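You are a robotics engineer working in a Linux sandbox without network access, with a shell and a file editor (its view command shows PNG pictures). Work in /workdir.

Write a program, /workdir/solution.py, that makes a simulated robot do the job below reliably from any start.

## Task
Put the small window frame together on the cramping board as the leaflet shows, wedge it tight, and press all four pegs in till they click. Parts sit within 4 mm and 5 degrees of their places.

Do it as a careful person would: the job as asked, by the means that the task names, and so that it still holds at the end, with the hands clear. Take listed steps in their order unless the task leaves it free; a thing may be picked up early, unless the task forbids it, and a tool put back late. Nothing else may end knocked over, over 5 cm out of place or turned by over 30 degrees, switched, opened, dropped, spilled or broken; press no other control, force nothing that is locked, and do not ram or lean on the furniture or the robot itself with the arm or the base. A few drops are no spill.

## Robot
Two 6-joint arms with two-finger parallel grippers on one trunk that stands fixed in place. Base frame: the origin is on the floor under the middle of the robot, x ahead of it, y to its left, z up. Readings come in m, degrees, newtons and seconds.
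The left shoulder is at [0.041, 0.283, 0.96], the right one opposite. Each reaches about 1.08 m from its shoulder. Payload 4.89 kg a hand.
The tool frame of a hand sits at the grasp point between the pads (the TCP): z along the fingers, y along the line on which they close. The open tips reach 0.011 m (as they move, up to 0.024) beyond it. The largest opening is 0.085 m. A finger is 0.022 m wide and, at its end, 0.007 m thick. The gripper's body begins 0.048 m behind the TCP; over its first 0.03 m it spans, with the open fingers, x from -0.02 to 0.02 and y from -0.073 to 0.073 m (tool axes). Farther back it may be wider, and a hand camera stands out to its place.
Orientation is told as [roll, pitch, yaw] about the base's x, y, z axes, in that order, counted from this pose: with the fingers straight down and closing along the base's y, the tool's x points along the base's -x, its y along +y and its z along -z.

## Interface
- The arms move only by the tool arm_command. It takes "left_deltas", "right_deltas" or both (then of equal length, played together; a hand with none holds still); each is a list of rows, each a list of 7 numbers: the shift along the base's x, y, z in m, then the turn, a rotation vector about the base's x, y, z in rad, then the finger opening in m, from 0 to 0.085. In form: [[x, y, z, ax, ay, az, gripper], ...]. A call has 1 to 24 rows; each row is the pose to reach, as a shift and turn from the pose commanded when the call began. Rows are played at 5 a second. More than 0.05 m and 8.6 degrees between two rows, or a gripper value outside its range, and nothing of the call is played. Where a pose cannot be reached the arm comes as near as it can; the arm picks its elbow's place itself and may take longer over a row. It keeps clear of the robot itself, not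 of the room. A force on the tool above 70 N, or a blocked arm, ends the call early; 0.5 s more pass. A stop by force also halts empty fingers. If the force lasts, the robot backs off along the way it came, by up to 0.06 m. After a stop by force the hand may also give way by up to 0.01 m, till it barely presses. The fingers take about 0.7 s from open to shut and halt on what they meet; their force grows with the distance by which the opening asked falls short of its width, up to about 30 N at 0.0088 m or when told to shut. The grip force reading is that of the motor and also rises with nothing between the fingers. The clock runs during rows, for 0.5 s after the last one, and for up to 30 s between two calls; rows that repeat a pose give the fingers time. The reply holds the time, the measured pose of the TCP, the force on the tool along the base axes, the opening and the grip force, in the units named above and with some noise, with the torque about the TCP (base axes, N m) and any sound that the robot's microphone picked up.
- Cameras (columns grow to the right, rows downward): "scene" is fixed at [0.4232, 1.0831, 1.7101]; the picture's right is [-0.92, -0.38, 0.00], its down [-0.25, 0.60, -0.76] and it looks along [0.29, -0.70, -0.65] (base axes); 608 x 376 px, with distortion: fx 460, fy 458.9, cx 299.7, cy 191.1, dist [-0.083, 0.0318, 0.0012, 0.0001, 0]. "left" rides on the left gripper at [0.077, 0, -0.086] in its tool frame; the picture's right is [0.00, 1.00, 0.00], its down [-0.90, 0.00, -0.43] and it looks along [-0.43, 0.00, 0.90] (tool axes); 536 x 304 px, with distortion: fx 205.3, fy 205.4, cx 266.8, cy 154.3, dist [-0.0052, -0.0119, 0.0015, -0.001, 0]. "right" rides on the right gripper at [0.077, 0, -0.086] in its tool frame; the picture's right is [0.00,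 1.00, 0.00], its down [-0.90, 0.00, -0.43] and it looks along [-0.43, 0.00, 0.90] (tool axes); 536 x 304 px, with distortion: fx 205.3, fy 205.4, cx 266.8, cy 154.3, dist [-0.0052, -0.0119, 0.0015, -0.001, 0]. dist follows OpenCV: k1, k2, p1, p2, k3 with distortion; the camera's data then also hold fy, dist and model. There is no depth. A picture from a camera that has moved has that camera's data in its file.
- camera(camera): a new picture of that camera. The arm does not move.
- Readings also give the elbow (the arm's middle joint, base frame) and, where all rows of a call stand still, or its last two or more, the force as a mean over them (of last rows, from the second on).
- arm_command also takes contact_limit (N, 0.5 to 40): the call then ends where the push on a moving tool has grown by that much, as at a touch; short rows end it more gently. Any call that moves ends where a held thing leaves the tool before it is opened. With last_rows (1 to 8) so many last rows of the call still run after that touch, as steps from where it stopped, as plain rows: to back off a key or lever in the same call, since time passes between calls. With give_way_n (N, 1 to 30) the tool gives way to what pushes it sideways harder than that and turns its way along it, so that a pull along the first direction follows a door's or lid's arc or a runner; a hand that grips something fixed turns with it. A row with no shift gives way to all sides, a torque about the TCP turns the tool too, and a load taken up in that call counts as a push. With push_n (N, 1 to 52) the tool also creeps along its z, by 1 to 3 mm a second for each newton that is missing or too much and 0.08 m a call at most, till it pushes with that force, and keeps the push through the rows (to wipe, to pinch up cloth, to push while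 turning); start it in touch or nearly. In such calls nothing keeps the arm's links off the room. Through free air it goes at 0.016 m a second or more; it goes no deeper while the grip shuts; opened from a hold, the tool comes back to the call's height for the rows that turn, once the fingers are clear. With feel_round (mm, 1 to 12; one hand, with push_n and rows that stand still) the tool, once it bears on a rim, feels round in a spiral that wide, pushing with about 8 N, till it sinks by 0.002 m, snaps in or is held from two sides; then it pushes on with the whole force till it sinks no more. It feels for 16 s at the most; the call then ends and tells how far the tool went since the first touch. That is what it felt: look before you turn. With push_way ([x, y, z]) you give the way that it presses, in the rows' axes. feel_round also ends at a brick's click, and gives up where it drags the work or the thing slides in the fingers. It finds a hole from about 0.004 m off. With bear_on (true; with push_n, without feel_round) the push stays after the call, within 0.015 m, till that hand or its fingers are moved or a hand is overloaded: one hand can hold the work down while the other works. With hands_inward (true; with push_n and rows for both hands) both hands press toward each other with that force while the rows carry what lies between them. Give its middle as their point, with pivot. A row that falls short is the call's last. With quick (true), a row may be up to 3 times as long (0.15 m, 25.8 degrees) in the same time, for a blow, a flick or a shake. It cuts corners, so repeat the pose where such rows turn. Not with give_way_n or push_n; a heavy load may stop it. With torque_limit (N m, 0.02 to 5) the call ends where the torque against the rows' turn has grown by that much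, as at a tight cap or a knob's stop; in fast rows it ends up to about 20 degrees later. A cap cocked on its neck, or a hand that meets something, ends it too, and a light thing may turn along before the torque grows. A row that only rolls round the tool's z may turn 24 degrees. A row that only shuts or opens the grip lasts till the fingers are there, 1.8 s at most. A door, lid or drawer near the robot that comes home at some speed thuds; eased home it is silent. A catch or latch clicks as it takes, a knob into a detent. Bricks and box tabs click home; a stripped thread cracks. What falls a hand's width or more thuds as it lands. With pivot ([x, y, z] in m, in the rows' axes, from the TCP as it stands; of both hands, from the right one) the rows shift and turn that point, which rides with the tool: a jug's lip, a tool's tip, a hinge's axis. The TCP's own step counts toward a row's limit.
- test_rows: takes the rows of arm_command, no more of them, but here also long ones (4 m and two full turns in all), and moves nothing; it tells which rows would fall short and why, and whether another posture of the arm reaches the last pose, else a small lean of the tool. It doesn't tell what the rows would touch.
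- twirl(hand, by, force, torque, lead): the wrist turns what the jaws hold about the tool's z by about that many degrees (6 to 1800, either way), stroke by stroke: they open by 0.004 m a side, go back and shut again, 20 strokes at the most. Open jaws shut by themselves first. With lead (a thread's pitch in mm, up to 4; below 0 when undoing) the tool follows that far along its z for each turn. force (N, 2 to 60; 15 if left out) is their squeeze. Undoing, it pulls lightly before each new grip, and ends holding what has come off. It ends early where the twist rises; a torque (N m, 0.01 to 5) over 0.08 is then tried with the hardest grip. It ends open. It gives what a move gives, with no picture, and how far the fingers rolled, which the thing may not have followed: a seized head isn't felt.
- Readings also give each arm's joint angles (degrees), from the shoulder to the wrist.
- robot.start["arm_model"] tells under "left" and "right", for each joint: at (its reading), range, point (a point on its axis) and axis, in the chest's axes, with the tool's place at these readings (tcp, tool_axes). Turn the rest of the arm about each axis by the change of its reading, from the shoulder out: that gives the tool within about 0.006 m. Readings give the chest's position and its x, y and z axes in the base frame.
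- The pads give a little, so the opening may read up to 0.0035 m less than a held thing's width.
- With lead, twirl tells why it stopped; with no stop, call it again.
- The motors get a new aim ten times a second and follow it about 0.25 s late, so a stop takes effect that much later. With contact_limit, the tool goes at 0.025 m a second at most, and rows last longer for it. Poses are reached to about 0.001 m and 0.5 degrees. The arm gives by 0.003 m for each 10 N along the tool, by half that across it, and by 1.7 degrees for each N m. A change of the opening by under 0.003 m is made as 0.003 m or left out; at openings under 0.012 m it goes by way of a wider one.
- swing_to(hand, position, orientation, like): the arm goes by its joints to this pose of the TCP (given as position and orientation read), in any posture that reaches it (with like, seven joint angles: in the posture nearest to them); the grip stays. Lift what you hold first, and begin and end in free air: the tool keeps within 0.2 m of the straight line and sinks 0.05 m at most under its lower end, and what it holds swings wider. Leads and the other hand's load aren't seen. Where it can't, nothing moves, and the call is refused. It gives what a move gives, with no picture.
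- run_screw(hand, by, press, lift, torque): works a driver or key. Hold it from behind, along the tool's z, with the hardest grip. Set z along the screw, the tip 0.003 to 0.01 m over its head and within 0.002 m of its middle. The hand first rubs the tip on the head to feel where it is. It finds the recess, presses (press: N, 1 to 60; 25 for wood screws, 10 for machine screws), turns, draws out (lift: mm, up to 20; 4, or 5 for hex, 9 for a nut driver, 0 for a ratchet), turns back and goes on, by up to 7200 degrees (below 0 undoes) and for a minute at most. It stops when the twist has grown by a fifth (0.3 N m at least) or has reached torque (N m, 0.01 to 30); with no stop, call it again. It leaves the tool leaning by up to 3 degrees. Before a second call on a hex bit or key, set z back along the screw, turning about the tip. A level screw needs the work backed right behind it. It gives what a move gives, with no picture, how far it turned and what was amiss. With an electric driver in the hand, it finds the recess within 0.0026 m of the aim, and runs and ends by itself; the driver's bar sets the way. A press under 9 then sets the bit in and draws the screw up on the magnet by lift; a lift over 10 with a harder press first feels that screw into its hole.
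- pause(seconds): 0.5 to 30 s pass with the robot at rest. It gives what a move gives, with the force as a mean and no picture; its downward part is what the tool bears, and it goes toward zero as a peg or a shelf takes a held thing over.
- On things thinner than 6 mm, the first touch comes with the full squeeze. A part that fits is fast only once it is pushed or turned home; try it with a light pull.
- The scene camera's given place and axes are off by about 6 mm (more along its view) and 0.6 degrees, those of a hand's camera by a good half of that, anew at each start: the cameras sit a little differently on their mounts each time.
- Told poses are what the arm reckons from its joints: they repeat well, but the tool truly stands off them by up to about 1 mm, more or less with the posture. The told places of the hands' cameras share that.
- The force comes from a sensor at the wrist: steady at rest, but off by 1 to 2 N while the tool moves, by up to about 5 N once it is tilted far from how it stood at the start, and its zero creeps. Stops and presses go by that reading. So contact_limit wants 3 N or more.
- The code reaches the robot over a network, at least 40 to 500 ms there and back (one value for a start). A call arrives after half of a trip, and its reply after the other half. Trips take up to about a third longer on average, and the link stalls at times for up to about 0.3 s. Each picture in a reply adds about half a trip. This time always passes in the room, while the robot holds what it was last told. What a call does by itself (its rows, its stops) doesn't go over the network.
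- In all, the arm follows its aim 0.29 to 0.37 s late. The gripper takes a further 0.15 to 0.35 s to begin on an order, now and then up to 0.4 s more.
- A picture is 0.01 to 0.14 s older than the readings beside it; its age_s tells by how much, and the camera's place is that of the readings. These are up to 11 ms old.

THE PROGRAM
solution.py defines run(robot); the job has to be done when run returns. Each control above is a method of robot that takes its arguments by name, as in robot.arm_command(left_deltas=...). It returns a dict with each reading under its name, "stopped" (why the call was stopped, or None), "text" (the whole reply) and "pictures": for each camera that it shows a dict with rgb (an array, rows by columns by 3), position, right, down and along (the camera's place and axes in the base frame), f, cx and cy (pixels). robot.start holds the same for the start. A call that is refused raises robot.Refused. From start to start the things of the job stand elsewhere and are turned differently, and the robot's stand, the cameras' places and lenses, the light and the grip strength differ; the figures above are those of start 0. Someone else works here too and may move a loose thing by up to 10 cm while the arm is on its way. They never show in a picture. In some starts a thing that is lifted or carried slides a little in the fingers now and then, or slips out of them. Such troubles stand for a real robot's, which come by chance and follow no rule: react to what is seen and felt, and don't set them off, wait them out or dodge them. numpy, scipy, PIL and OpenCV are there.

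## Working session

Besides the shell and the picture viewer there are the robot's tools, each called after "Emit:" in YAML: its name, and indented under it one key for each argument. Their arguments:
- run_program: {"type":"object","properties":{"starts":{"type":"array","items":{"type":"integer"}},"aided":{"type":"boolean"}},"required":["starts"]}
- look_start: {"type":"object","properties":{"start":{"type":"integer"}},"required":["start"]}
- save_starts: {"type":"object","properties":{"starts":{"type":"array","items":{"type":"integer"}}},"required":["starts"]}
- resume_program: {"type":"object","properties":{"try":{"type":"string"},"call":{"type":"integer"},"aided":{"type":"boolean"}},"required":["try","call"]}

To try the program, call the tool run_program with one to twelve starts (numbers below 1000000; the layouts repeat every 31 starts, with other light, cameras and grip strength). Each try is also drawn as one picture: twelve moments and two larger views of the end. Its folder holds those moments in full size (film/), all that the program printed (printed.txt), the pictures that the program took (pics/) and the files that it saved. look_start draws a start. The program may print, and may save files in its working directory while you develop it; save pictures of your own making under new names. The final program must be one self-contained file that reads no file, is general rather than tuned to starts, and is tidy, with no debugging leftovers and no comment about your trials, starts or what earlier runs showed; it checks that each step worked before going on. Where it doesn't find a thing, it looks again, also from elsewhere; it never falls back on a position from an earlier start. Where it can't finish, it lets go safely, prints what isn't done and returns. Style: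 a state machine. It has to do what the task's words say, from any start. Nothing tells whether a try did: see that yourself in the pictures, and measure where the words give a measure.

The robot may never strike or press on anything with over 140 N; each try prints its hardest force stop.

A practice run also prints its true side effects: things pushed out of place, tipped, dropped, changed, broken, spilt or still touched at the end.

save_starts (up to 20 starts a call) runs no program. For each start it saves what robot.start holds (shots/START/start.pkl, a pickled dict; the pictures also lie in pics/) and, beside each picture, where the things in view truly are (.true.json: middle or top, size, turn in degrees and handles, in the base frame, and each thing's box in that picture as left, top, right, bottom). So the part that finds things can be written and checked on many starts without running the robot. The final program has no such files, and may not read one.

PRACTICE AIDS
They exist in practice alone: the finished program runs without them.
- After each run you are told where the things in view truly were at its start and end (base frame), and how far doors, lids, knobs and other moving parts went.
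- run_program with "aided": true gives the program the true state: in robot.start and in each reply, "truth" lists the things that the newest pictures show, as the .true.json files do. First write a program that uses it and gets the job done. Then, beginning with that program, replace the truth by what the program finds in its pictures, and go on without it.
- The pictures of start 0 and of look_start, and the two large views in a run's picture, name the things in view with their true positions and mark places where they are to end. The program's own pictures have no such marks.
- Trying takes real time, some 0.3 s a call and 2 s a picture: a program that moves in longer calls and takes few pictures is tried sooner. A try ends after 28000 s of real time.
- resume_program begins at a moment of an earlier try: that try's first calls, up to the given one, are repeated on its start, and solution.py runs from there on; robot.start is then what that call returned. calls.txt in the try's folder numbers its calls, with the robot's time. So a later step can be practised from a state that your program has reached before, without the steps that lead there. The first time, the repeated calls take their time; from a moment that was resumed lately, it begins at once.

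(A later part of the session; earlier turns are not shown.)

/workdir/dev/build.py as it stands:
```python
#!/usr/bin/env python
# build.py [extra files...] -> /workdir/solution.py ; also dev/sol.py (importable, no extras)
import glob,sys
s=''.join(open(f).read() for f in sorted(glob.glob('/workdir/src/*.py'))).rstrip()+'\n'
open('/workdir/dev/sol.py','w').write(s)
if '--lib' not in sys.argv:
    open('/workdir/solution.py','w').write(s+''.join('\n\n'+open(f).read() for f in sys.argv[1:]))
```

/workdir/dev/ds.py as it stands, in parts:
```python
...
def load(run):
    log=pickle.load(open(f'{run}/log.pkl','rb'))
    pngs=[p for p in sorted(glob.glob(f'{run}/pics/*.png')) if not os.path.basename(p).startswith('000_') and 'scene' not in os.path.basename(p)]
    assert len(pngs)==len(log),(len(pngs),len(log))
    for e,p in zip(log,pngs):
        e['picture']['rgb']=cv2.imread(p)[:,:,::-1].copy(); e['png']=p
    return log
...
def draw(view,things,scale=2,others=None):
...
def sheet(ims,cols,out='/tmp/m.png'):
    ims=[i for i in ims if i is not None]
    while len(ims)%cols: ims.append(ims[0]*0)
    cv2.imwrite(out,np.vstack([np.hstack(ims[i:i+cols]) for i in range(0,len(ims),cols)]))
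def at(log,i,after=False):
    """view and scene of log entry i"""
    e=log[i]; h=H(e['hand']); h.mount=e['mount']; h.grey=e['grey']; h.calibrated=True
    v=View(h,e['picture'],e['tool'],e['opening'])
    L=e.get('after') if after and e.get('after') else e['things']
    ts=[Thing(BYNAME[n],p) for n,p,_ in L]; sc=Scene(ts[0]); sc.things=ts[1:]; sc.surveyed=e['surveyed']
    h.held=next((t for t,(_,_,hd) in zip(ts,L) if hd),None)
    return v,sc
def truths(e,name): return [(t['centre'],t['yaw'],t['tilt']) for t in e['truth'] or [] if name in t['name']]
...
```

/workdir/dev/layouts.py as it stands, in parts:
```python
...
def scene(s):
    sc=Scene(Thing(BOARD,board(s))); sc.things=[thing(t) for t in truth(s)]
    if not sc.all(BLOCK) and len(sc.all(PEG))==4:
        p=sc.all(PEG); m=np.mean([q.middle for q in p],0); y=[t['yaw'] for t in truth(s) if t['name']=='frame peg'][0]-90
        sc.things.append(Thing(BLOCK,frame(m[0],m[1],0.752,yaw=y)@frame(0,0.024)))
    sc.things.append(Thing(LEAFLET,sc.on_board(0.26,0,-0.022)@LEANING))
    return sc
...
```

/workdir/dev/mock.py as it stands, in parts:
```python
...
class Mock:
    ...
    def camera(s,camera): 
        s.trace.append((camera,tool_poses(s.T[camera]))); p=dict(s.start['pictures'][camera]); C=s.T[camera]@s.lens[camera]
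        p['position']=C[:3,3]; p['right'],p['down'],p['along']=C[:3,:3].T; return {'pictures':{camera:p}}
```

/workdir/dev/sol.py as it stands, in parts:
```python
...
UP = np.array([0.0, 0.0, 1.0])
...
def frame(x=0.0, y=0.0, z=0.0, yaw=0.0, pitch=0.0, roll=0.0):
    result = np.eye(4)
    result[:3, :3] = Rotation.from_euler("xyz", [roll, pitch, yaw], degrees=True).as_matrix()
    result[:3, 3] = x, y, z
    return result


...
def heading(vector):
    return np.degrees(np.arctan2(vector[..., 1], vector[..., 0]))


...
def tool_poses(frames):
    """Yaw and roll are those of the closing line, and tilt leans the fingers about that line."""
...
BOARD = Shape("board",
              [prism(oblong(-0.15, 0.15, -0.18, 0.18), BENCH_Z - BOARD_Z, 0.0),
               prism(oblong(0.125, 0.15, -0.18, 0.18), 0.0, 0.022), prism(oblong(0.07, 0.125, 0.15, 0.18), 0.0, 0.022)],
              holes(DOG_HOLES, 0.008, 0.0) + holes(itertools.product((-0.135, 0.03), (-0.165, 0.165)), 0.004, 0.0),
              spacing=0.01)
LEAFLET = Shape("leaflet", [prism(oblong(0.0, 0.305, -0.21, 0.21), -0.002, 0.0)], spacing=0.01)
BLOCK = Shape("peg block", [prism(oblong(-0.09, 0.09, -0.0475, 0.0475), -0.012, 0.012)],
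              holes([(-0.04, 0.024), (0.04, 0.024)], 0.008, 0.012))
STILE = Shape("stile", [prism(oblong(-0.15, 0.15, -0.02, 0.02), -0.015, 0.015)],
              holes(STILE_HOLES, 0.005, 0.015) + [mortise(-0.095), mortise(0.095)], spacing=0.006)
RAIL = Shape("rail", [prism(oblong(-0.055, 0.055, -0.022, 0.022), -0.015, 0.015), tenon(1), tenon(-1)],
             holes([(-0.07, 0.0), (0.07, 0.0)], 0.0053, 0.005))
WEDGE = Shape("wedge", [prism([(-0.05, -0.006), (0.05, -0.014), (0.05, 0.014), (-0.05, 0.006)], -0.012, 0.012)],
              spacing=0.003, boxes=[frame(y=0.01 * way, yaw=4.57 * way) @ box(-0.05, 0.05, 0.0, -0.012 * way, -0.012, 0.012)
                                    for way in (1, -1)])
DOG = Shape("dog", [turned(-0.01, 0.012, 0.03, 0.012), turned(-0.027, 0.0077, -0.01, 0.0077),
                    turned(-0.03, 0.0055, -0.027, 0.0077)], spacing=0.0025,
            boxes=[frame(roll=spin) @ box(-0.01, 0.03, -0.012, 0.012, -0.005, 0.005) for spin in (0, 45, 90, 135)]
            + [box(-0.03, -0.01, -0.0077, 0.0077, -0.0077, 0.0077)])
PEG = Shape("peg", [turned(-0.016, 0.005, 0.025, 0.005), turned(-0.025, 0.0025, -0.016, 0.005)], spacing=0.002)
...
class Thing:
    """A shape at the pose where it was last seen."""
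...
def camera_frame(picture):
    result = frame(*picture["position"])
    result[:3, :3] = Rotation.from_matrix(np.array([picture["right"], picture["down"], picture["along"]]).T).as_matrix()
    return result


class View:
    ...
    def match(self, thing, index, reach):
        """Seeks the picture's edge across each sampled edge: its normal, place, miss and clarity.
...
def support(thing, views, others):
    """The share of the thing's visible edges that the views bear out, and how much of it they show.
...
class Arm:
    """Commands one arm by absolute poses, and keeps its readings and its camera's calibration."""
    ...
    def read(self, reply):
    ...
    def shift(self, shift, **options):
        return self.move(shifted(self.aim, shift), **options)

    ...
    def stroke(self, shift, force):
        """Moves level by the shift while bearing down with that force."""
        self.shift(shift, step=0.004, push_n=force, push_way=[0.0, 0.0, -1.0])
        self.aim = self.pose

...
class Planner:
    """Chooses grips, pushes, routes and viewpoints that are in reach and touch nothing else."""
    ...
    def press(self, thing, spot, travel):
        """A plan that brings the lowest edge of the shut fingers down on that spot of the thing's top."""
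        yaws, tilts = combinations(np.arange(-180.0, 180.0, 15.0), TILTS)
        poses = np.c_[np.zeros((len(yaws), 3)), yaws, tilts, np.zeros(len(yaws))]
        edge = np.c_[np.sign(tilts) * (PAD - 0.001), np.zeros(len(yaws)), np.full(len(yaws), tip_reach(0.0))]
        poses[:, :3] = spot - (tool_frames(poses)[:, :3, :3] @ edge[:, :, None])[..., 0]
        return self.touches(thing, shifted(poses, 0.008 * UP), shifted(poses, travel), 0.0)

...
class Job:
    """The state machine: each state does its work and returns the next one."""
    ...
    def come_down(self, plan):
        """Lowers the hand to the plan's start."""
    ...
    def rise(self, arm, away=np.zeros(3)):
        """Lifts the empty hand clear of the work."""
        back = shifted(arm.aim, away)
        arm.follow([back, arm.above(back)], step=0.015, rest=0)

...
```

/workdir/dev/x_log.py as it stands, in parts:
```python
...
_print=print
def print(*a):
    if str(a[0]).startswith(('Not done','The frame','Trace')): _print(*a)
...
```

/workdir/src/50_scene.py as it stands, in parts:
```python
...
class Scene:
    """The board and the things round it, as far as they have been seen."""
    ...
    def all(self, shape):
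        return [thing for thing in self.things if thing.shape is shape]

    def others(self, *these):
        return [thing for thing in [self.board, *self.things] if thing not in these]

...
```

```bash
cd /workdir && cat > dev/tr.py <<'EOF'
# tr.py run [from_call] [n]: compact trace
import sys,re
L=open(f'/workdir/runs/{sys.argv[1]}/trace.txt').read().splitlines(); a=int(sys.argv[2]) if len(sys.argv)>2 else 0; n=int(sys.argv[3]) if len(sys.argv)>3 else 60
out=[]
for l in L:
    m=re.match(r'\[(\d+) (\d+)s\] *(.*)',l)
    if m and int(m.group(1))<a: continue
    t=(m.group(1)+' '+m.group(3)) if m else l
    out.append(re.sub(r'(?<=\d)\.0(?=[,\]])','',t).replace(', ',',')[:170])
print('\n'.join(out[:n]))
EOF
python dev/tr.py 018_start0 40 45; echo; python dev/tr.py 018_start11 245 50
```

```text
40 plan left transfer 0.1 [0.8,0.254,0.77,-13.961,0,-0.003] [0.802,0.001,0.792,-90.142,-0,-0]
45 grip 40.1 0.99 0.23
45 put_down far stile pic 19
48 steady 1.1 1.1 [0,0,0] [-0,0,0]
50 down 0.3
55 square_up far stile [-104.9,-18.6,0] 0.3 pic 21
61 drive True [-36.5,0.3,-0.9] [0.3,0.5,0.6]
65 lost stile [0.907,-0,0.777] (0.28,0.75) pic 22
65 search far stile pic 23
72 found stile [0.882,0,0.777] [0.01,1,0] 0.87 pic 25
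78 confirm stile [0.883,0,0.777] 0.91
78 square_up far stile [-25,-19.7,0] 0.4 pic 28
80 lost stile [0.883,-0,0.777] (0.18,0.77) pic 28
80 TROUBLE the stile is not where it was
80 recover far stile pic 29
81 search far stile pic 29
89 found stile [0.824,0.028,0.777] [-0.02,1,0] 0.88 pic 31
93 confirm stile [0.825,0.028,0.777] 0.92
93 square_up far stile [-82.6,8.4,-0] 1.3 pic 34
99 drive True [-58.2,0.1,-0.5] [-0.5,0.3,0.3]
103 lost stile [0.908,0.028,0.777] (0.18,0.6) pic 35
103 search far stile pic 36
111 found stile [0.867,0.029,0.777] [-0.11,0.99,0] 0.9 pic 38
116 confirm stile [0.867,0.029,0.777] 0.97
116 square_up far stile [-40.7,8.6,-0] 6.2 pic 41
122 drive True [-42.5,-0.6,0.2] [-1.9,0.6,0.9]
126 lost stile [0.907,0.028,0.777] (0.22,0.71) pic 42
126 search far stile pic 43
133 found stile [0.878,0.031,0.777] [-0.19,0.98,0] 0.85 pic 45
138 confirm stile [0.878,0.031,0.777] 0.99
138 square_up far stile [-29.7,10.8,-0] 10.9 pic 48
144 drive True [-42.4,0.2,0.7] [-1.6,0.1,0.4]
148 lost stile [0.907,0.03,0.777] (0.22,0.72) pic 49
148 search far stile pic 50
155 found stile [0.878,0.031,0.777] [-0.19,0.98,0] 0.84 pic 52
160 confirm stile [0.878,0.031,0.777] 0.99
160 square_up far stile [-30,10.6,-0] 10.8 pic 55
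166 drive True [-41.5,0.6,-0.7] [-1.7,0.5,1.2]
170 lost stile [0.906,0.03,0.777] (0.23,0.77) pic 56
170 search far stile pic 57
177 found stile [0.878,0.031,0.777] [-0.19,0.98,0] 0.84 pic 59
182 confirm stile [0.878,0.031,0.777] 0.99
182 square_up far stile [-29.7,10.4,-0] 10.8 pic 62
189 drive True [-42.6,0.1,0.1] [-1.6,-0.2,0.5]
193 lost stile [0.907,0.03,0.777] (0.33,1.0) pic 63

247 DROP dog [0.023,-0.167,0.067] bottom 0.799 -> [([0.039,-0.246,-0.01],-172,90)]
247 TROUBLE the part slipped from the fingers
247 recover left dog pic 67
248 search left dog pic 67
255 found dog [0.842,-0.175,0.752] [0.15,-0.99,-0] 0.87 pic 69
259 confirm dog [0.842,-0.175,0.752] 0.8
259 bring left dog pic 72
261 plan right transfer 1.1 [0.967,-0.058,0.802,6.525,25,0] [0.7,0.152,0.804,31.381,25,0]
266 grip 23.7 0.88 0.1
266 insert left dog pic 74
272 insert 0.0 16.4 [2.4,-1,-2]
276 insert 0.003 20.1 [0.5,0.1,1.7]
279 insert -0.003 20.3 [0.7,0.1,1.6]
281 steady 0.82 1.01 [-0.5,0.4,-0.6] [0.3,1.7,0.1]
284 insert 0.0 2.6 [0.1,0,-0.7]
289 bring right dog pic 77
291 plan right transfer 6.3 [0.845,-0.192,0.772,-81.48,-30,0] [0.687,-0.021,0.79,20.001,60,0]
296 grip 23.7 0.87 0.66
296 insert right dog pic 79
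301 insert 0.0 2.7 [-0.2,1.1,0.8]
306 square_up far stile [-0.6,-3.1,-0] 8.7 pic 81
308 lost stile [0.908,0.067,0.777] (0.31,0.64) pic 81
308 TROUBLE the stile is not where it was
308 recover far stile pic 82
309 search far stile pic 82
319 found stile [0.908,0.071,0.777] [0,1,0] 0.95 pic 85
324 confirm stile [0.911,0.073,0.8] 0.0
326 found stile [0.908,0.071,0.777] [0,1,0] 0.93 pic 88
330 confirm stile [0.911,0.072,0.799] 0.0
332 found stile [0.908,0.072,0.778] [-0,-1,0] 0.66 pic 91
336 confirm stile [0.911,0.069,0.798] 0.0
342 found stile [0.908,0.071,0.777] [-0,-1,-0] 0.65 pic 95
346 confirm stile [0.911,0.07,0.799] 0.0
348 found stile [0.908,0.071,0.777] [0,1,0] 0.92 pic 98
352 confirm stile [0.911,0.068,0.798] 0.0
354 found stile [0.908,0.071,0.777] [-0,1,0] 0.9 pic 101
358 confirm stile [0.911,0.072,0.798] 0.0
362 found stile [0.908,0.071,0.777] [0,1,0] 0.91 pic 105
366 confirm stile [0.911,0.074,0.801] 0.0
410 TROUBLE not to be found: stile
410 recover far stile pic 126
411 search far stile pic 126
419 found stile [0.908,0.071,0.777] [0,1,0] 0.93 pic 128
424 confirm stile [0.911,0.07,0.801] 0.0
426 found stile [0.908,0.071,0.777] [-0,-1,-0] 0.64 pic 131
430 confirm stile [0.91,0.065,0.803] 0.0
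432 found stile [0.908,0.071,0.777] [0,1,0] 0.93 pic 134
436 confirm stile [0.911,0.072,0.8] 0.0
438 found stile [0.908,0.071,0.777] [0,1,0] 0.94 pic 137
442 confirm stile [0.911,0.072,0.801] 0.0
```

```bash
cd /workdir && cat > dev/hist.py <<'EOF'
# hist.py run name first last : believed poses of that kind after each picture, with truth
from ds import *
run,name,a,b=sys.argv[1],sys.argv[2],int(sys.argv[3]),int(sys.argv[4])
log=load('/workdir/runs/'+run); ims=[]
for i in range(a,b+1):
    v,sc=at(log,i,True); ts=[t for t in sc.things if name in t.shape.name]
    print(i,log[i]['n'],np.round(tool_poses(v.tool),3).tolist(),[(np.round(t.middle*1000).astype(int).tolist(),round(heading(t.axis),1),np.round(support(t,[v],sc.others(t)),2).tolist()) for t in ts],'T',truths(log[i],name))
    ims.append(draw(v,ts,1,sc.others()))
sheet(ims,2)
EOF
python dev/hist.py 018_start11 stile 77 80; cp /tmp/m.png /tmp/m1.png; python dev/hist.py 018_start0 stile 21 22;  python -c "
import cv2,numpy as np
cv2.imwrite('/tmp/m.png',np.vstack([cv2.imread('/tmp/m1.png'),cv2.imread('/tmp/m.png')]))"
```

```text
77 291 [0.854, -0.246, 0.855, -81.382, -30.184, -0.165] [([910, 71, 777], np.float64(89.5), [0.95, 0.17]), ([759, 71, 777], np.float64(-90.1), [0.88, 0.11])] T [([0.908, 0.07, 0.777], 90.0, 0), ([0.758, 0.07, 0.777], -90.0, 0)]
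78 296 [0.845, -0.192, 0.773, -81.848, -30.242, -0.16] [([910, 71, 777], np.float64(89.5), [0.84, 0.14]), ([759, 70, 777], np.float64(-90.1), [0.59, 0.06])] T [([0.908, 0.07, 0.777], 90.0, 0), ([0.758, 0.07, 0.777], -90.0, 0)]
79 299 [0.687, -0.021, 0.824, 19.768, 60.023, 0.117] [([908, 67, 777], np.float64(98.7), [0.79, 0.45]), ([761, 70, 777], np.float64(-90.2), [0.91, 0.84])] T [([0.908, 0.07, 0.777], 90.0, 0), ([0.758, 0.07, 0.777], -90.0, 0)]
80 306 [0.662, -0.031, 0.856, 19.272, 60.006, 0.121] [([909, 67, 777], np.float64(98.7), [0.61, 0.58]), ([761, 70, 777], np.float64(-90.2), [0.9, 0.81])] T [([0.908, 0.07, 0.777], 90.0, 0), ([0.758, 0.07, 0.777], -90.0, 0)]
21 57 [0.747, 0.0, 0.855, -0.342, 9.935, -0.021] [([802, 0, 777], np.float64(90.1), [1.0, 0.84]), ([797, 354, 755], np.float64(-179.7), [0.85, 0.38])] T [([0.803, 0.001, 0.777], 90.0, 0), ([0.797, 0.356, 0.755], -179.0, 0)]
22 65 [0.831, 0.0, 0.87, -0.346, 9.93, -0.03] [([797, 355, 755], np.float64(-179.7), [0.78, 0.14])] T [([0.884, 0.001, 0.777], 90.0, 0), ([0.797, 0.356, 0.755], -179.0, 0)]
```

View /tmp/m.png

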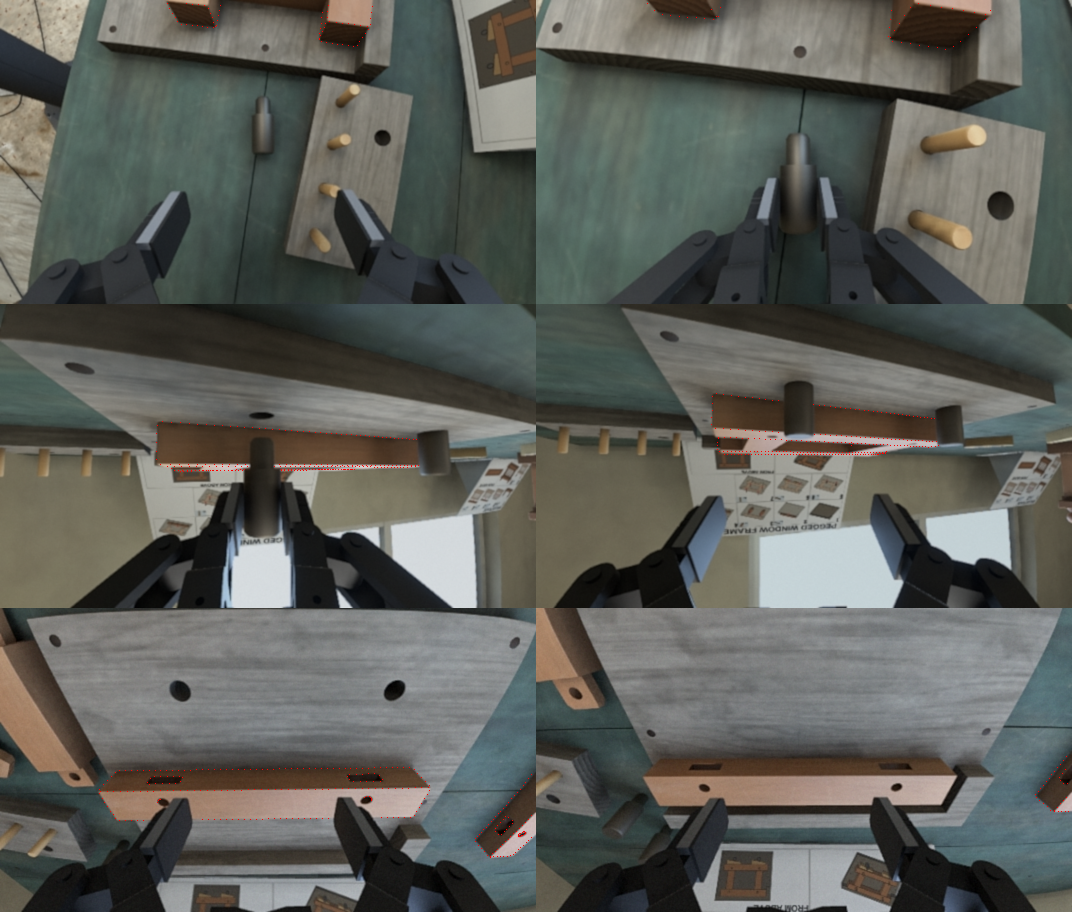

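```bash
cd /workdir && python dev/tr.py 018_start8 200 400 | grep -vE "^[0-9]+ (grip|steady|down|push|drive|wedge left|recover|put_down|! \['heard: snap)" | cut -c1-130 | awk 'NR<=130'
```

```text
200 DROP dog [0.061,-0.128,0.08] bottom 0.812 -> [([-0.062,-0.217,-0.01],-62,90)]
200 TROUBLE the part slipped from the fingers
201 search left dog pic 50
212 found dog [1.062,-0.101,0.752] [1,-0.02,0] 0.77 pic 54
216 confirm dog [1.061,-0.1,0.752] 0.0
218 found dog [1.062,-0.101,0.752] [1,-0.01,0] 0.68 pic 57
222 confirm dog [1.063,-0.099,0.752] 0.0
224 found dog [0.743,-0.195,0.752] [0.88,0.48,-0] 0.99 pic 60
228 confirm dog [0.743,-0.195,0.752] 1.01
228 bring left dog pic 63
230 plan right transfer 1.1 [1.046,-0.412,0.802,8.836,25,-0] [0.701,0.101,0.804,30.824,25,0]
235 insert left dog pic 65
242 insert 0.0 2.0 [-2.3,1,-0.8]
247 bring right dog pic 67
249 plan right stopover 5.9 [0.745,-0.199,0.763,-62.081,0,-0] [0.708,-0.342,0.763,-44.999,-0,0]
264 bring right dog pic 71
266 plan right transfer 4.1 [0.725,-0.32,0.771,45.904,-45,0] [0.689,-0.072,0.8,20.055,45,0]
271 insert right dog pic 73
275 DROP dog [-0.104,-0.226,0.037] bottom 0.775 -> [([-0.101,-0.217,-0.01],132,90)]
275 TROUBLE the part slipped from the fingers
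276 search right dog pic 73
283 found dog [0.711,-0.199,0.752] [-0.64,-0.76,0] 0.7 pic 75
287 confirm dog [0.711,-0.199,0.752] 0.55
289 found dog [0.849,-0.133,0.774] [-0.05,-1,0] 0.63 pic 78
293 confirm dog [0.85,-0.13,0.774] 0.6
295 found dog [0.706,-0.199,0.752] [0.64,0.77,-0] 0.67 pic 81
299 confirm dog [0.704,-0.196,0.752] 0.93
299 bring right dog pic 84
301 plan right stopover 5.4 [0.704,-0.197,0.768,42.245,0,0] [0.705,-0.34,0.768,0.007,0,0]
316 bring right dog pic 88
318 plan right transfer 4.1 [0.733,-0.342,0.771,-0.738,-45,0] [0.689,-0.072,0.8,20.088,45,0]
323 insert right dog pic 90
329 insert 0.0 1.9 [-2.5,1.2,-1]
334 square_up far stile [5.7,-0.7,-0] 1.4 pic 92
344 bring left wedge pic 94
347 plan left transfer 0.2 [0.704,0.465,0.769,-27.737,0,0] [0.701,0.024,0.791,-109.77,-0,-0]
381 bring right wedge pic 104
383 plan left transfer 0.3 [0.838,0.507,0.769,-50.214,0,0] [0.701,-0.146,0.791,70.198,0,0]
418 bring far left peg pic 114
420 plan left transfer 2.0 [0.836,-0.217,0.805,-35.614,30,0] [0.895,0.118,0.824,-9.873,30.069,0.119]
425 insert far left peg pic 116
429 DROP peg [0.059,-0.135,0.074] bottom 0.811 -> [([0.067,-0.146,0.005],-28,90)]
429 TROUBLE the part slipped from the fingers
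430 search far left peg pic 116
437 found peg [0.872,-0.125,0.767] [0.48,0.88,-0] 0.68 pic 118
441 confirm peg [0.872,-0.125,0.767] 0.66
441 bring far left peg pic 121
441 drag far left peg [-32.9,-240.4,-24] 90.0 pic 121
443 drag right [0.872,-0.125,0.804,0,0,0] [0.846,-0.141,0.796,0,0,0]
452 lost peg [0.846,-0.141,0.767] (0.12,0.93) pic 122
452 search far left peg pic 123
458 found peg [0.872,-0.126,0.767] [0.45,0.89,-0] 0.72 pic 125
462 confirm peg [0.872,-0.126,0.767] 0.7
462 bring far left peg pic 128
462 drag far left peg [-32.9,-241.5,-24] 90.0 pic 128
464 drag right [0.872,-0.126,0.804,15,0,0] [0.847,-0.143,0.796,15,0,0]
473 lost peg [0.847,-0.143,0.767] (0.22,0.93) pic 129
473 search far left peg pic 130
479 found peg [0.869,-0.126,0.767] [0.38,0.93,-0] 0.72 pic 132
483 confirm peg [0.869,-0.126,0.767] 0.71
483 bring far left peg pic 135
483 drag far left peg [-36,-240.6,-24] 90.0 pic 135
485 drag right [0.869,-0.125,0.804,30,0,0] [0.857,-0.153,0.796,30,0,0]
496 lost peg [0.858,-0.153,0.767] (0.19,0.92) pic 137
496 search far left peg pic 138
502 found peg [1.021,-0.086,0.745] [0.01,-1,-0] 0.81 pic 140
506 confirm peg [1.023,-0.082,0.745] 0.0
508 found peg [0.868,-0.127,0.767] [0.39,0.92,-0] 0.67 pic 143
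512 confirm peg [0.868,-0.127,0.767] 0.68
512 bring far left peg pic 146
512 drag far left peg [-36.1,-242.3,-24] 90.0 pic 146
514 drag right [0.868,-0.127,0.804,-15,0,0] [0.857,-0.155,0.796,-15,0,0]
523 lost peg [0.857,-0.155,0.767] (0.2,1.0) pic 147
523 search far left peg pic 148
529 found peg [0.867,-0.129,0.767] [0.4,0.92,-0] 0.69 pic 150
533 confirm peg [0.867,-0.129,0.767] 0.68
533 bring far left peg pic 153
536 TROUBLE there is no way to get at the peg
540 bring far left peg pic 156
540 drag far left peg [-36.7,-244.8,-24] 90.0 pic 156
542 drag right [0.867,-0.129,0.804,0,0,0] [0.844,-0.148,0.796,0,0,0]
551 lost peg [0.844,-0.148,0.767] (0.16,0.95) pic 157
551 search far left peg pic 158
557 found peg [0.874,-0.133,0.767] [0.41,0.91,-0] 0.65 pic 160
561 confirm peg [0.874,-0.133,0.767] 0.66
561 bring far left peg pic 163
561 drag far left peg [-30.6,-247.8,-24] 90.0 pic 163
563 drag right [0.874,-0.133,0.804,15,0,0] [0.85,-0.151,0.796,15,0,0]
572 lost peg [0.85,-0.151,0.767] (0.29,0.93) pic 164
572 search far left peg pic 165
578 found peg [0.872,-0.133,0.767] [0.35,0.94,-0] 0.68 pic 167
582 confirm peg [0.872,-0.132,0.767] 0.67
582 bring far left peg pic 170
582 drag far left peg [-32.9,-247.6,-24] 90.0 pic 170
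584 drag right [0.872,-0.132,0.804,30,0,0] [0.849,-0.151,0.796,30,0,0]
593 lost peg [0.849,-0.151,0.767] (0.29,0.93) pic 171
593 search far left peg pic 172
599 found peg [0.87,-0.133,0.767] [0.25,0.97,-0] 0.68 pic 174
603 confirm peg [0.87,-0.132,0.767] 0.71
603 bring far left peg pic 177
603 drag far left peg [-34.8,-247.6,-24] 90.0 pic 177
605 drag right [0.87,-0.132,0.804,45,0,0] [0.849,-0.153,0.796,45,0,0]
614 lost peg [0.849,-0.153,0.767] (0.18,0.93) pic 178
614 search far left peg pic 179
620 found peg [0.873,-0.136,0.767] [0.2,0.98,-0] 0.69 pic 181
624 confirm peg [0.873,-0.135,0.767] 0.71
624 bring far left peg pic 184
627 plan right stopover 18.6 [0.87,-0.147,0.788,-100.693,-50,0] [0.717,-0.339,0.766,0.066,-50,0]
642 bring far left peg pic 188
644 plan right transfer 1.8 [0.869,-0.349,0.806,-8.974,30,0] [0.897,0.112,0.824,26.749,29.976,-0.09]
649 insert far left peg pic 190
655 insert 0.0 2.3 [0.1,-1.8,1.2]
660 press_in far left peg [-0.2,-0.1,1.5] 0.1 pic 192
672 press 1 [-15,10,0] [-2.2,0.4,23.2] -0.6
676 bring far right peg pic 194
679 plan right transfer 0.5 [0.863,-0.308,0.806,0.217,10,-0] [0.902,-0.075,0.826,16.122,10,0.274]
684 insert far right peg pic 196
690 insert 0.0 1.8 [0.4,-0.4,0.8]
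695 press_in far right peg [-0.5,0.3,2.7] 0.1 pic 198
704 press 1 [15,10,0] [-1.6,-1.2,18.6] 1.3
708 bring near left peg pic 200
710 plan right transfer 0.2 [0.853,-0.265,0.802,-2.041,5,0] [0.763,0.115,0.822,28.68,5.174,0.301]
715 insert near left peg pic 202
721 insert 0.0 2.1 [0.5,0.1,0.5]
726 press_in near left peg [-0.5,0.6,0.2] 0.1 pic 204
735 press 1 [30,5,0] [-0.4,-1.6,19.3] 1.1
739 bring near right peg pic 206
741 plan right transfer 5.9 [0.679,-0.339,0.766,0.454,50,0] [0.779,-0.088,0.823,-45.098,-40,0]
746 insert near right peg pic 208
749 lost stile [0.754,0.021,0.777] (0.22,0.68) pic 208
```

```bash
cd /workdir && cat > dev/mk_resume.py <<'EOF'
# mk_resume.py run pic [clicked pegs] -> dev/x_state.py (extra after x_log); resume at the printed call
from ds import *
run,i=sys.argv[1],int(sys.argv[2]); clicked=int(sys.argv[3]) if len(sys.argv)>3 else 0
log=pickle.load(open(f'/workdir/runs/{run}/log.pkl','rb')); e=log[i]
cal={}
for x in log[:i+1]: cal[x['hand']]=(x['mount'].tolist(),float(x['grey']),(inv(x['tool'])@camera_frame(x['picture'])).tolist())
things=[(n,p.tolist()) for n,p,_ in (log[i+1]['things'] if i+1<len(log) else e['after'])]
open('/workdir/dev/x_state.py','w').write(f'''_CAL={cal!r}
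_THINGS={things!r}
_SURV={e['surveyed'].tolist()!r}
_ai=Arm.__init__
def _arm_init(self,robot,name):
    pics=robot.start.setdefault('pictures',{{}}); pics.setdefault(name,next(iter(pics.values())))
    _ai(self,robot,name); m,self.grey,l=_CAL[name]; self.mount,self.lens,self.calibrated=np.array(m),np.array(l),True
Arm.__init__=_arm_init
def _restore(self):
    by={{s.name:s for s in (LEAFLET,STILE,RAIL,BLOCK,WEDGE,DOG,PEG,BOARD)}}; ts=[Thing(by[n],np.array(p)) for n,p in _THINGS]
    self.scene=Scene(ts[0]); self.scene.things=ts[1:]; self.scene.surveyed=np.array(_SURV); self.planner=Planner(self.scene,self.arms)
    self.arm=next(a for a in self.arms if a.name=={e['hand']!r}); self.scene.last_loss=self.arm.pose[:3]
    for s in self.steps[8:8+{clicked}]: s.clicked=True
    return getattr(self,'experiment',self.choose)
Job.find_board=_restore
''')
print('call',e['n'],[n for n,_ in things])
EOF
python dev/mk_resume.py 018_start8 120
cat > dev/x_exp.py <<'EOF'
def _experiment(self):
    peg=[p for p in self.scene.all(PEG) if not p.upright][0]; arm=self.arm
    def where(tag):
        tr=[t for t in arm.robot.camera(camera='scene')['truth']+arm.robot.camera(camera=arm.name)['truth'] if 'peg' in t['name'] and t['tilt']>45]
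        _print(tag,np.round(arm.pose[:3],4).tolist(),arm.force.tolist(),[(t['centre'],t['yaw']) for t in tr[:1]]); return tr
    for way,force in ((np.array([-.88,.48,0]),5.),(np.array([-.48,-.88,0]),5.),(np.array([-.48,-.88,0]),15.)):
        plan=self.planner.press(peg,peg.middle+.005*UP,.012*way)
        if not plan: _print('no plan'); continue
        _print(np.round(plan.start,3)); self.come_down(plan); arm=plan.arm; where('above')
        arm.shift(-0.016 * UP, step=0.002, touch=3.0); where('touch')
        arm.stroke(np.zeros(3)+1e-4,force); where('press')
        for k in range(3): arm.stroke(.004*way,force); where('stroke')
        self.rise(arm); tr=where('up')
        if tr: peg.pose=frame(*tr[0]['centre'],tr[0]['yaw']+90)
Job.experiment=_experiment
EOF
python dev/build.py dev/x_log.py dev/x_state.py dev/x_exp.py; python dev/tr.py 018_start8 746 60 | cut -c1-120 | grep -vE "recover" | head -30
```

```text
call 441 ['board', 'leaflet', 'stile', 'stile', 'rail', 'rail', 'peg block', 'peg', 'peg', 'peg', 'wedge', 'wedge', 'dog', 'dog', 'peg']
746 grip 9.6 0.78 0.34
746 insert near right peg pic 208
749 lost stile [0.754,0.021,0.777] (0.22,0.68) pic 208
749 lost peg [0.755,0.116,0.79] (0.93,0.45) pic 208
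749 TROUBLE the peg sits askew in the fingers
749 put_down near right peg pic 209
752 steady 0.99 1.0 [-3.5,-0.1,-2.2] [-0.1,7.3,0.1]
754 down -2.0
761 lost peg [0.705,-0.249,0.765] (0.27,0.85) pic 211
761 search near right peg pic 212
767 found peg [0.684,-0.244,0.745] [-0.98,0.18,-0] 0.69 pic 214
771 confirm peg [0.684,-0.244,0.745] 0.74
773 found peg [0.606,-0.445,0.745] [-0.01,-1,0] 0.69 pic 217
777 confirm peg [0.603,-0.452,0.745] 0.0
789 found stile [0.756,0.076,0.791] [0,1,-0.01] 0.63 pic 225
793 confirm stile [0.753,0.068,0.804] 0.53
795 found peg [1.022,-0.086,0.745] [-0,-1,-0] 0.62 pic 228
801 confirm peg [1.02,-0.085,0.745] 0.0
840 TROUBLE not to be found: stile,peg
841 search near right peg pic 250
853 found stile [0.758,0.022,0.778] [0.02,-1,-0.02] 0.84 pic 254
857 confirm stile [0.759,0.021,0.776] 0.9
867 found peg [0.764,0.116,0.791] [-0,0.01,1] 0.87 pic 261
872 confirm peg [0.764,0.116,0.791] 0.59
877 found peg [0.764,0.116,0.791] [-0,0.01,1] 0.75 pic 265
882 confirm peg [0.764,0.116,0.791] 0.56
885 found peg [0.764,0.116,0.791] [-0,0.01,1] 0.66 pic 268
890 confirm peg [0.764,0.116,0.791] 0.48
914 found peg [1.02,0.283,0.745] [0.03,1,-0] 0.73 pic 281
918 confirm peg [1.022,0.284,0.745] 0.0
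```

Emit:
resume_program:
  try: "018_start8"
  call: 441
  aided: true

```text
start 8: the program ran to its end; ended at 1109 s after 69 calls; force stops 0; side effects: none; picture: runs/019_start8/film.png
truly, at the start (base frame, m): frame stile middle [0.784, 0.259, 0.755], turned -170.0 degrees; frame rail middle [0.701, -0.212, 0.755], turned 14.0 degrees; cramp wedge middle [0.694, 0.472, 0.752], turned -27.0 degrees; frame stile middle [0.876, 0.367, 0.755], turned 178.0 degrees; frame rail middle [0.697, -0.37, 0.755], turned 72.0 degrees; cramp wedge middle [0.846, 0.498, 0.752], turned 130.0 degrees; round dog middle [1.006, -0.298, 0.77], turned -84.0 degrees; round dog middle [1.051, -0.411, 0.77], turned -38.0 degrees; frame peg middle [0.842, -0.223, 0.773], turned 14.0 degrees; frame peg middle [0.853, -0.266, 0.773], turned 14.0 degrees; frame peg middle [0.864, -0.308, 0.773], turned 14.0 degrees; frame peg middle [0.875, -0.351, 0.773], turned 14.0 degrees
truly, at the end (base frame, m): frame stile middle [0.758, 0.021, 0.777], turned -90.0 degrees; frame rail middle [0.833, 0.116, 0.777], turned 0.0 degrees; cramp wedge middle [0.728, 0.108, 0.774], turned -95.0 degrees; frame stile middle [0.908, 0.02, 0.777], turned 90.0 degrees; frame rail middle [0.833, -0.074, 0.777], turned 0.0 degrees; cramp wedge middle [0.728, -0.062, 0.774], turned -95.0 degrees; round dog middle [0.705, -0.065, 0.772], turned 80.0 degrees; round dog middle [0.705, 0.105, 0.772], turned -22.0 degrees; frame peg middle [0.865, -0.123, 0.767], turned -28.0 degrees; frame peg middle [0.853, -0.266, 0.773], turned 14.0 degrees; frame peg middle [0.864, -0.308, 0.773], turned 14.0 degrees; frame peg middle [0.875, -0.351, 0.773], turned 14.0 degrees; peg block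 middle [0.882, -0.281, 0.752], turned -76.0 degrees; leaflet middle [1.11, 0.099, 0.873], turned -90.0 degrees
truly, parts that move: power switch turns from 0 (shut) to 90 (open) degrees: 90 at the start, 90 to 90 on the way, 90 at the end
[ 0.872 -0.125  0.804 15.     0.     0.   ]
above [0.8719, -0.125, 0.8039] [0.6, 0.2, 1.2] [([0.87, -0.125, 0.767], -28.0)]
touch [0.8721, -0.125, 0.7964] [1.1, -0.4, 1.7] [([0.871, -0.126, 0.767], -28.0)]
press [0.8722, -0.125, 0.7963] [0.2, -0.7, 4.7] [([0.871, -0.126, 0.767], -28.0)]
stroke [0.8686, -0.1231, 0.7962] [1.0, -0.5, 3.9] [([0.869, -0.125, 0.767], -28.0)]
stroke [0.865, -0.1213, 0.7962] [1.2, -0.3, 5.8] [([0.867, -0.124, 0.767], -28.0)]
stroke [0.8617, -0.1194, 0.7963] [1.5, -0.7, 4.3] [([0.865, -0.123, 0.767], -28.0)]
up [0.8612, -0.1195, 0.8377] [0.7, 0.0, 0.8] [([0.866, -0.123, 0.767], -28.0)]
[ 0.866 -0.123  0.804 15.     0.     0.   ]
above [0.8656, -0.1222, 0.8023] [0.8, -0.2, 1.1] [([0.866, -0.123, 0.767], -28.0)]
touch [0.8655, -0.1223, 0.7964] [0.5, -0.3, 2.3] [([0.866, -0.123, 0.767], -28.0)]
press [0.8655, -0.1223, 0.7963] [0.3, -0.8, 5.4] [([0.866, -0.123, 0.767], -28.0)]
stroke [0.8642, -0.1255, 0.7965] [1.9, 1.4, 3.4] [([0.866, -0.123, 0.767], -28.0)]
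stroke [0.8627, -0.1283, 0.7961] [2.5, 2.5, 5.4] [([0.866, -0.123, 0.767], -28.0)]
stroke [0.8607, -0.1329, 0.7963] [1.5, 2.3, 5.3] [([0.866, -0.123, 0.767], -28.0)]
up [0.8599, -0.1336, 0.8386] [0.8, -0.3, 0.7] [([0.866, -0.123, 0.767], -28.0)]
[ 0.866 -0.123  0.804  0.     0.     0.   ]
above [0.8654, -0.123, 0.8026] [1.3, -0.3, 1.6] [([0.866, -0.123, 0.767], -28.0)]
touch [0.8653, -0.1227, 0.7963] [1.2, -0.7, 2.0] [([0.866, -0.123, 0.767], -28.0)]
press [0.8659, -0.1231, 0.7963] [-1.0, -1.9, 13.0] [([0.866, -0.123, 0.767], -28.0)]
stroke [0.8653, -0.1237, 0.7963] [2.5, 4.4, 14.3] [([0.866, -0.123, 0.767], -28.0)]
stroke [0.8634, -0.1271, 0.7963] [2.8, 4.5, 14.4] [([0.866, -0.123, 0.767], -28.0)]
stroke [0.8619, -0.1307, 0.7964] [2.3, 4.8, 15.6] [([0.866, -0.123, 0.767], -28.0)]
up [0.8599, -0.1337, 0.8312] [1.1, -0.4, 0.3] [([0.865, -0.123, 0.767], -28.0)]
```

```bash
cd /workdir && ls && wc -l src/*.py
```

```text
dev
pics
runs
shots
solution.py
src
start0
v
  125 src/10_geometry.py
  149 src/20_shapes.py
   58 src/30_hand.py
  208 src/40_vision.py
  290 src/50_scene.py
  125 src/60_arm.py
  285 src/70_plan.py
  520 src/80_job.py
 1760 total
```

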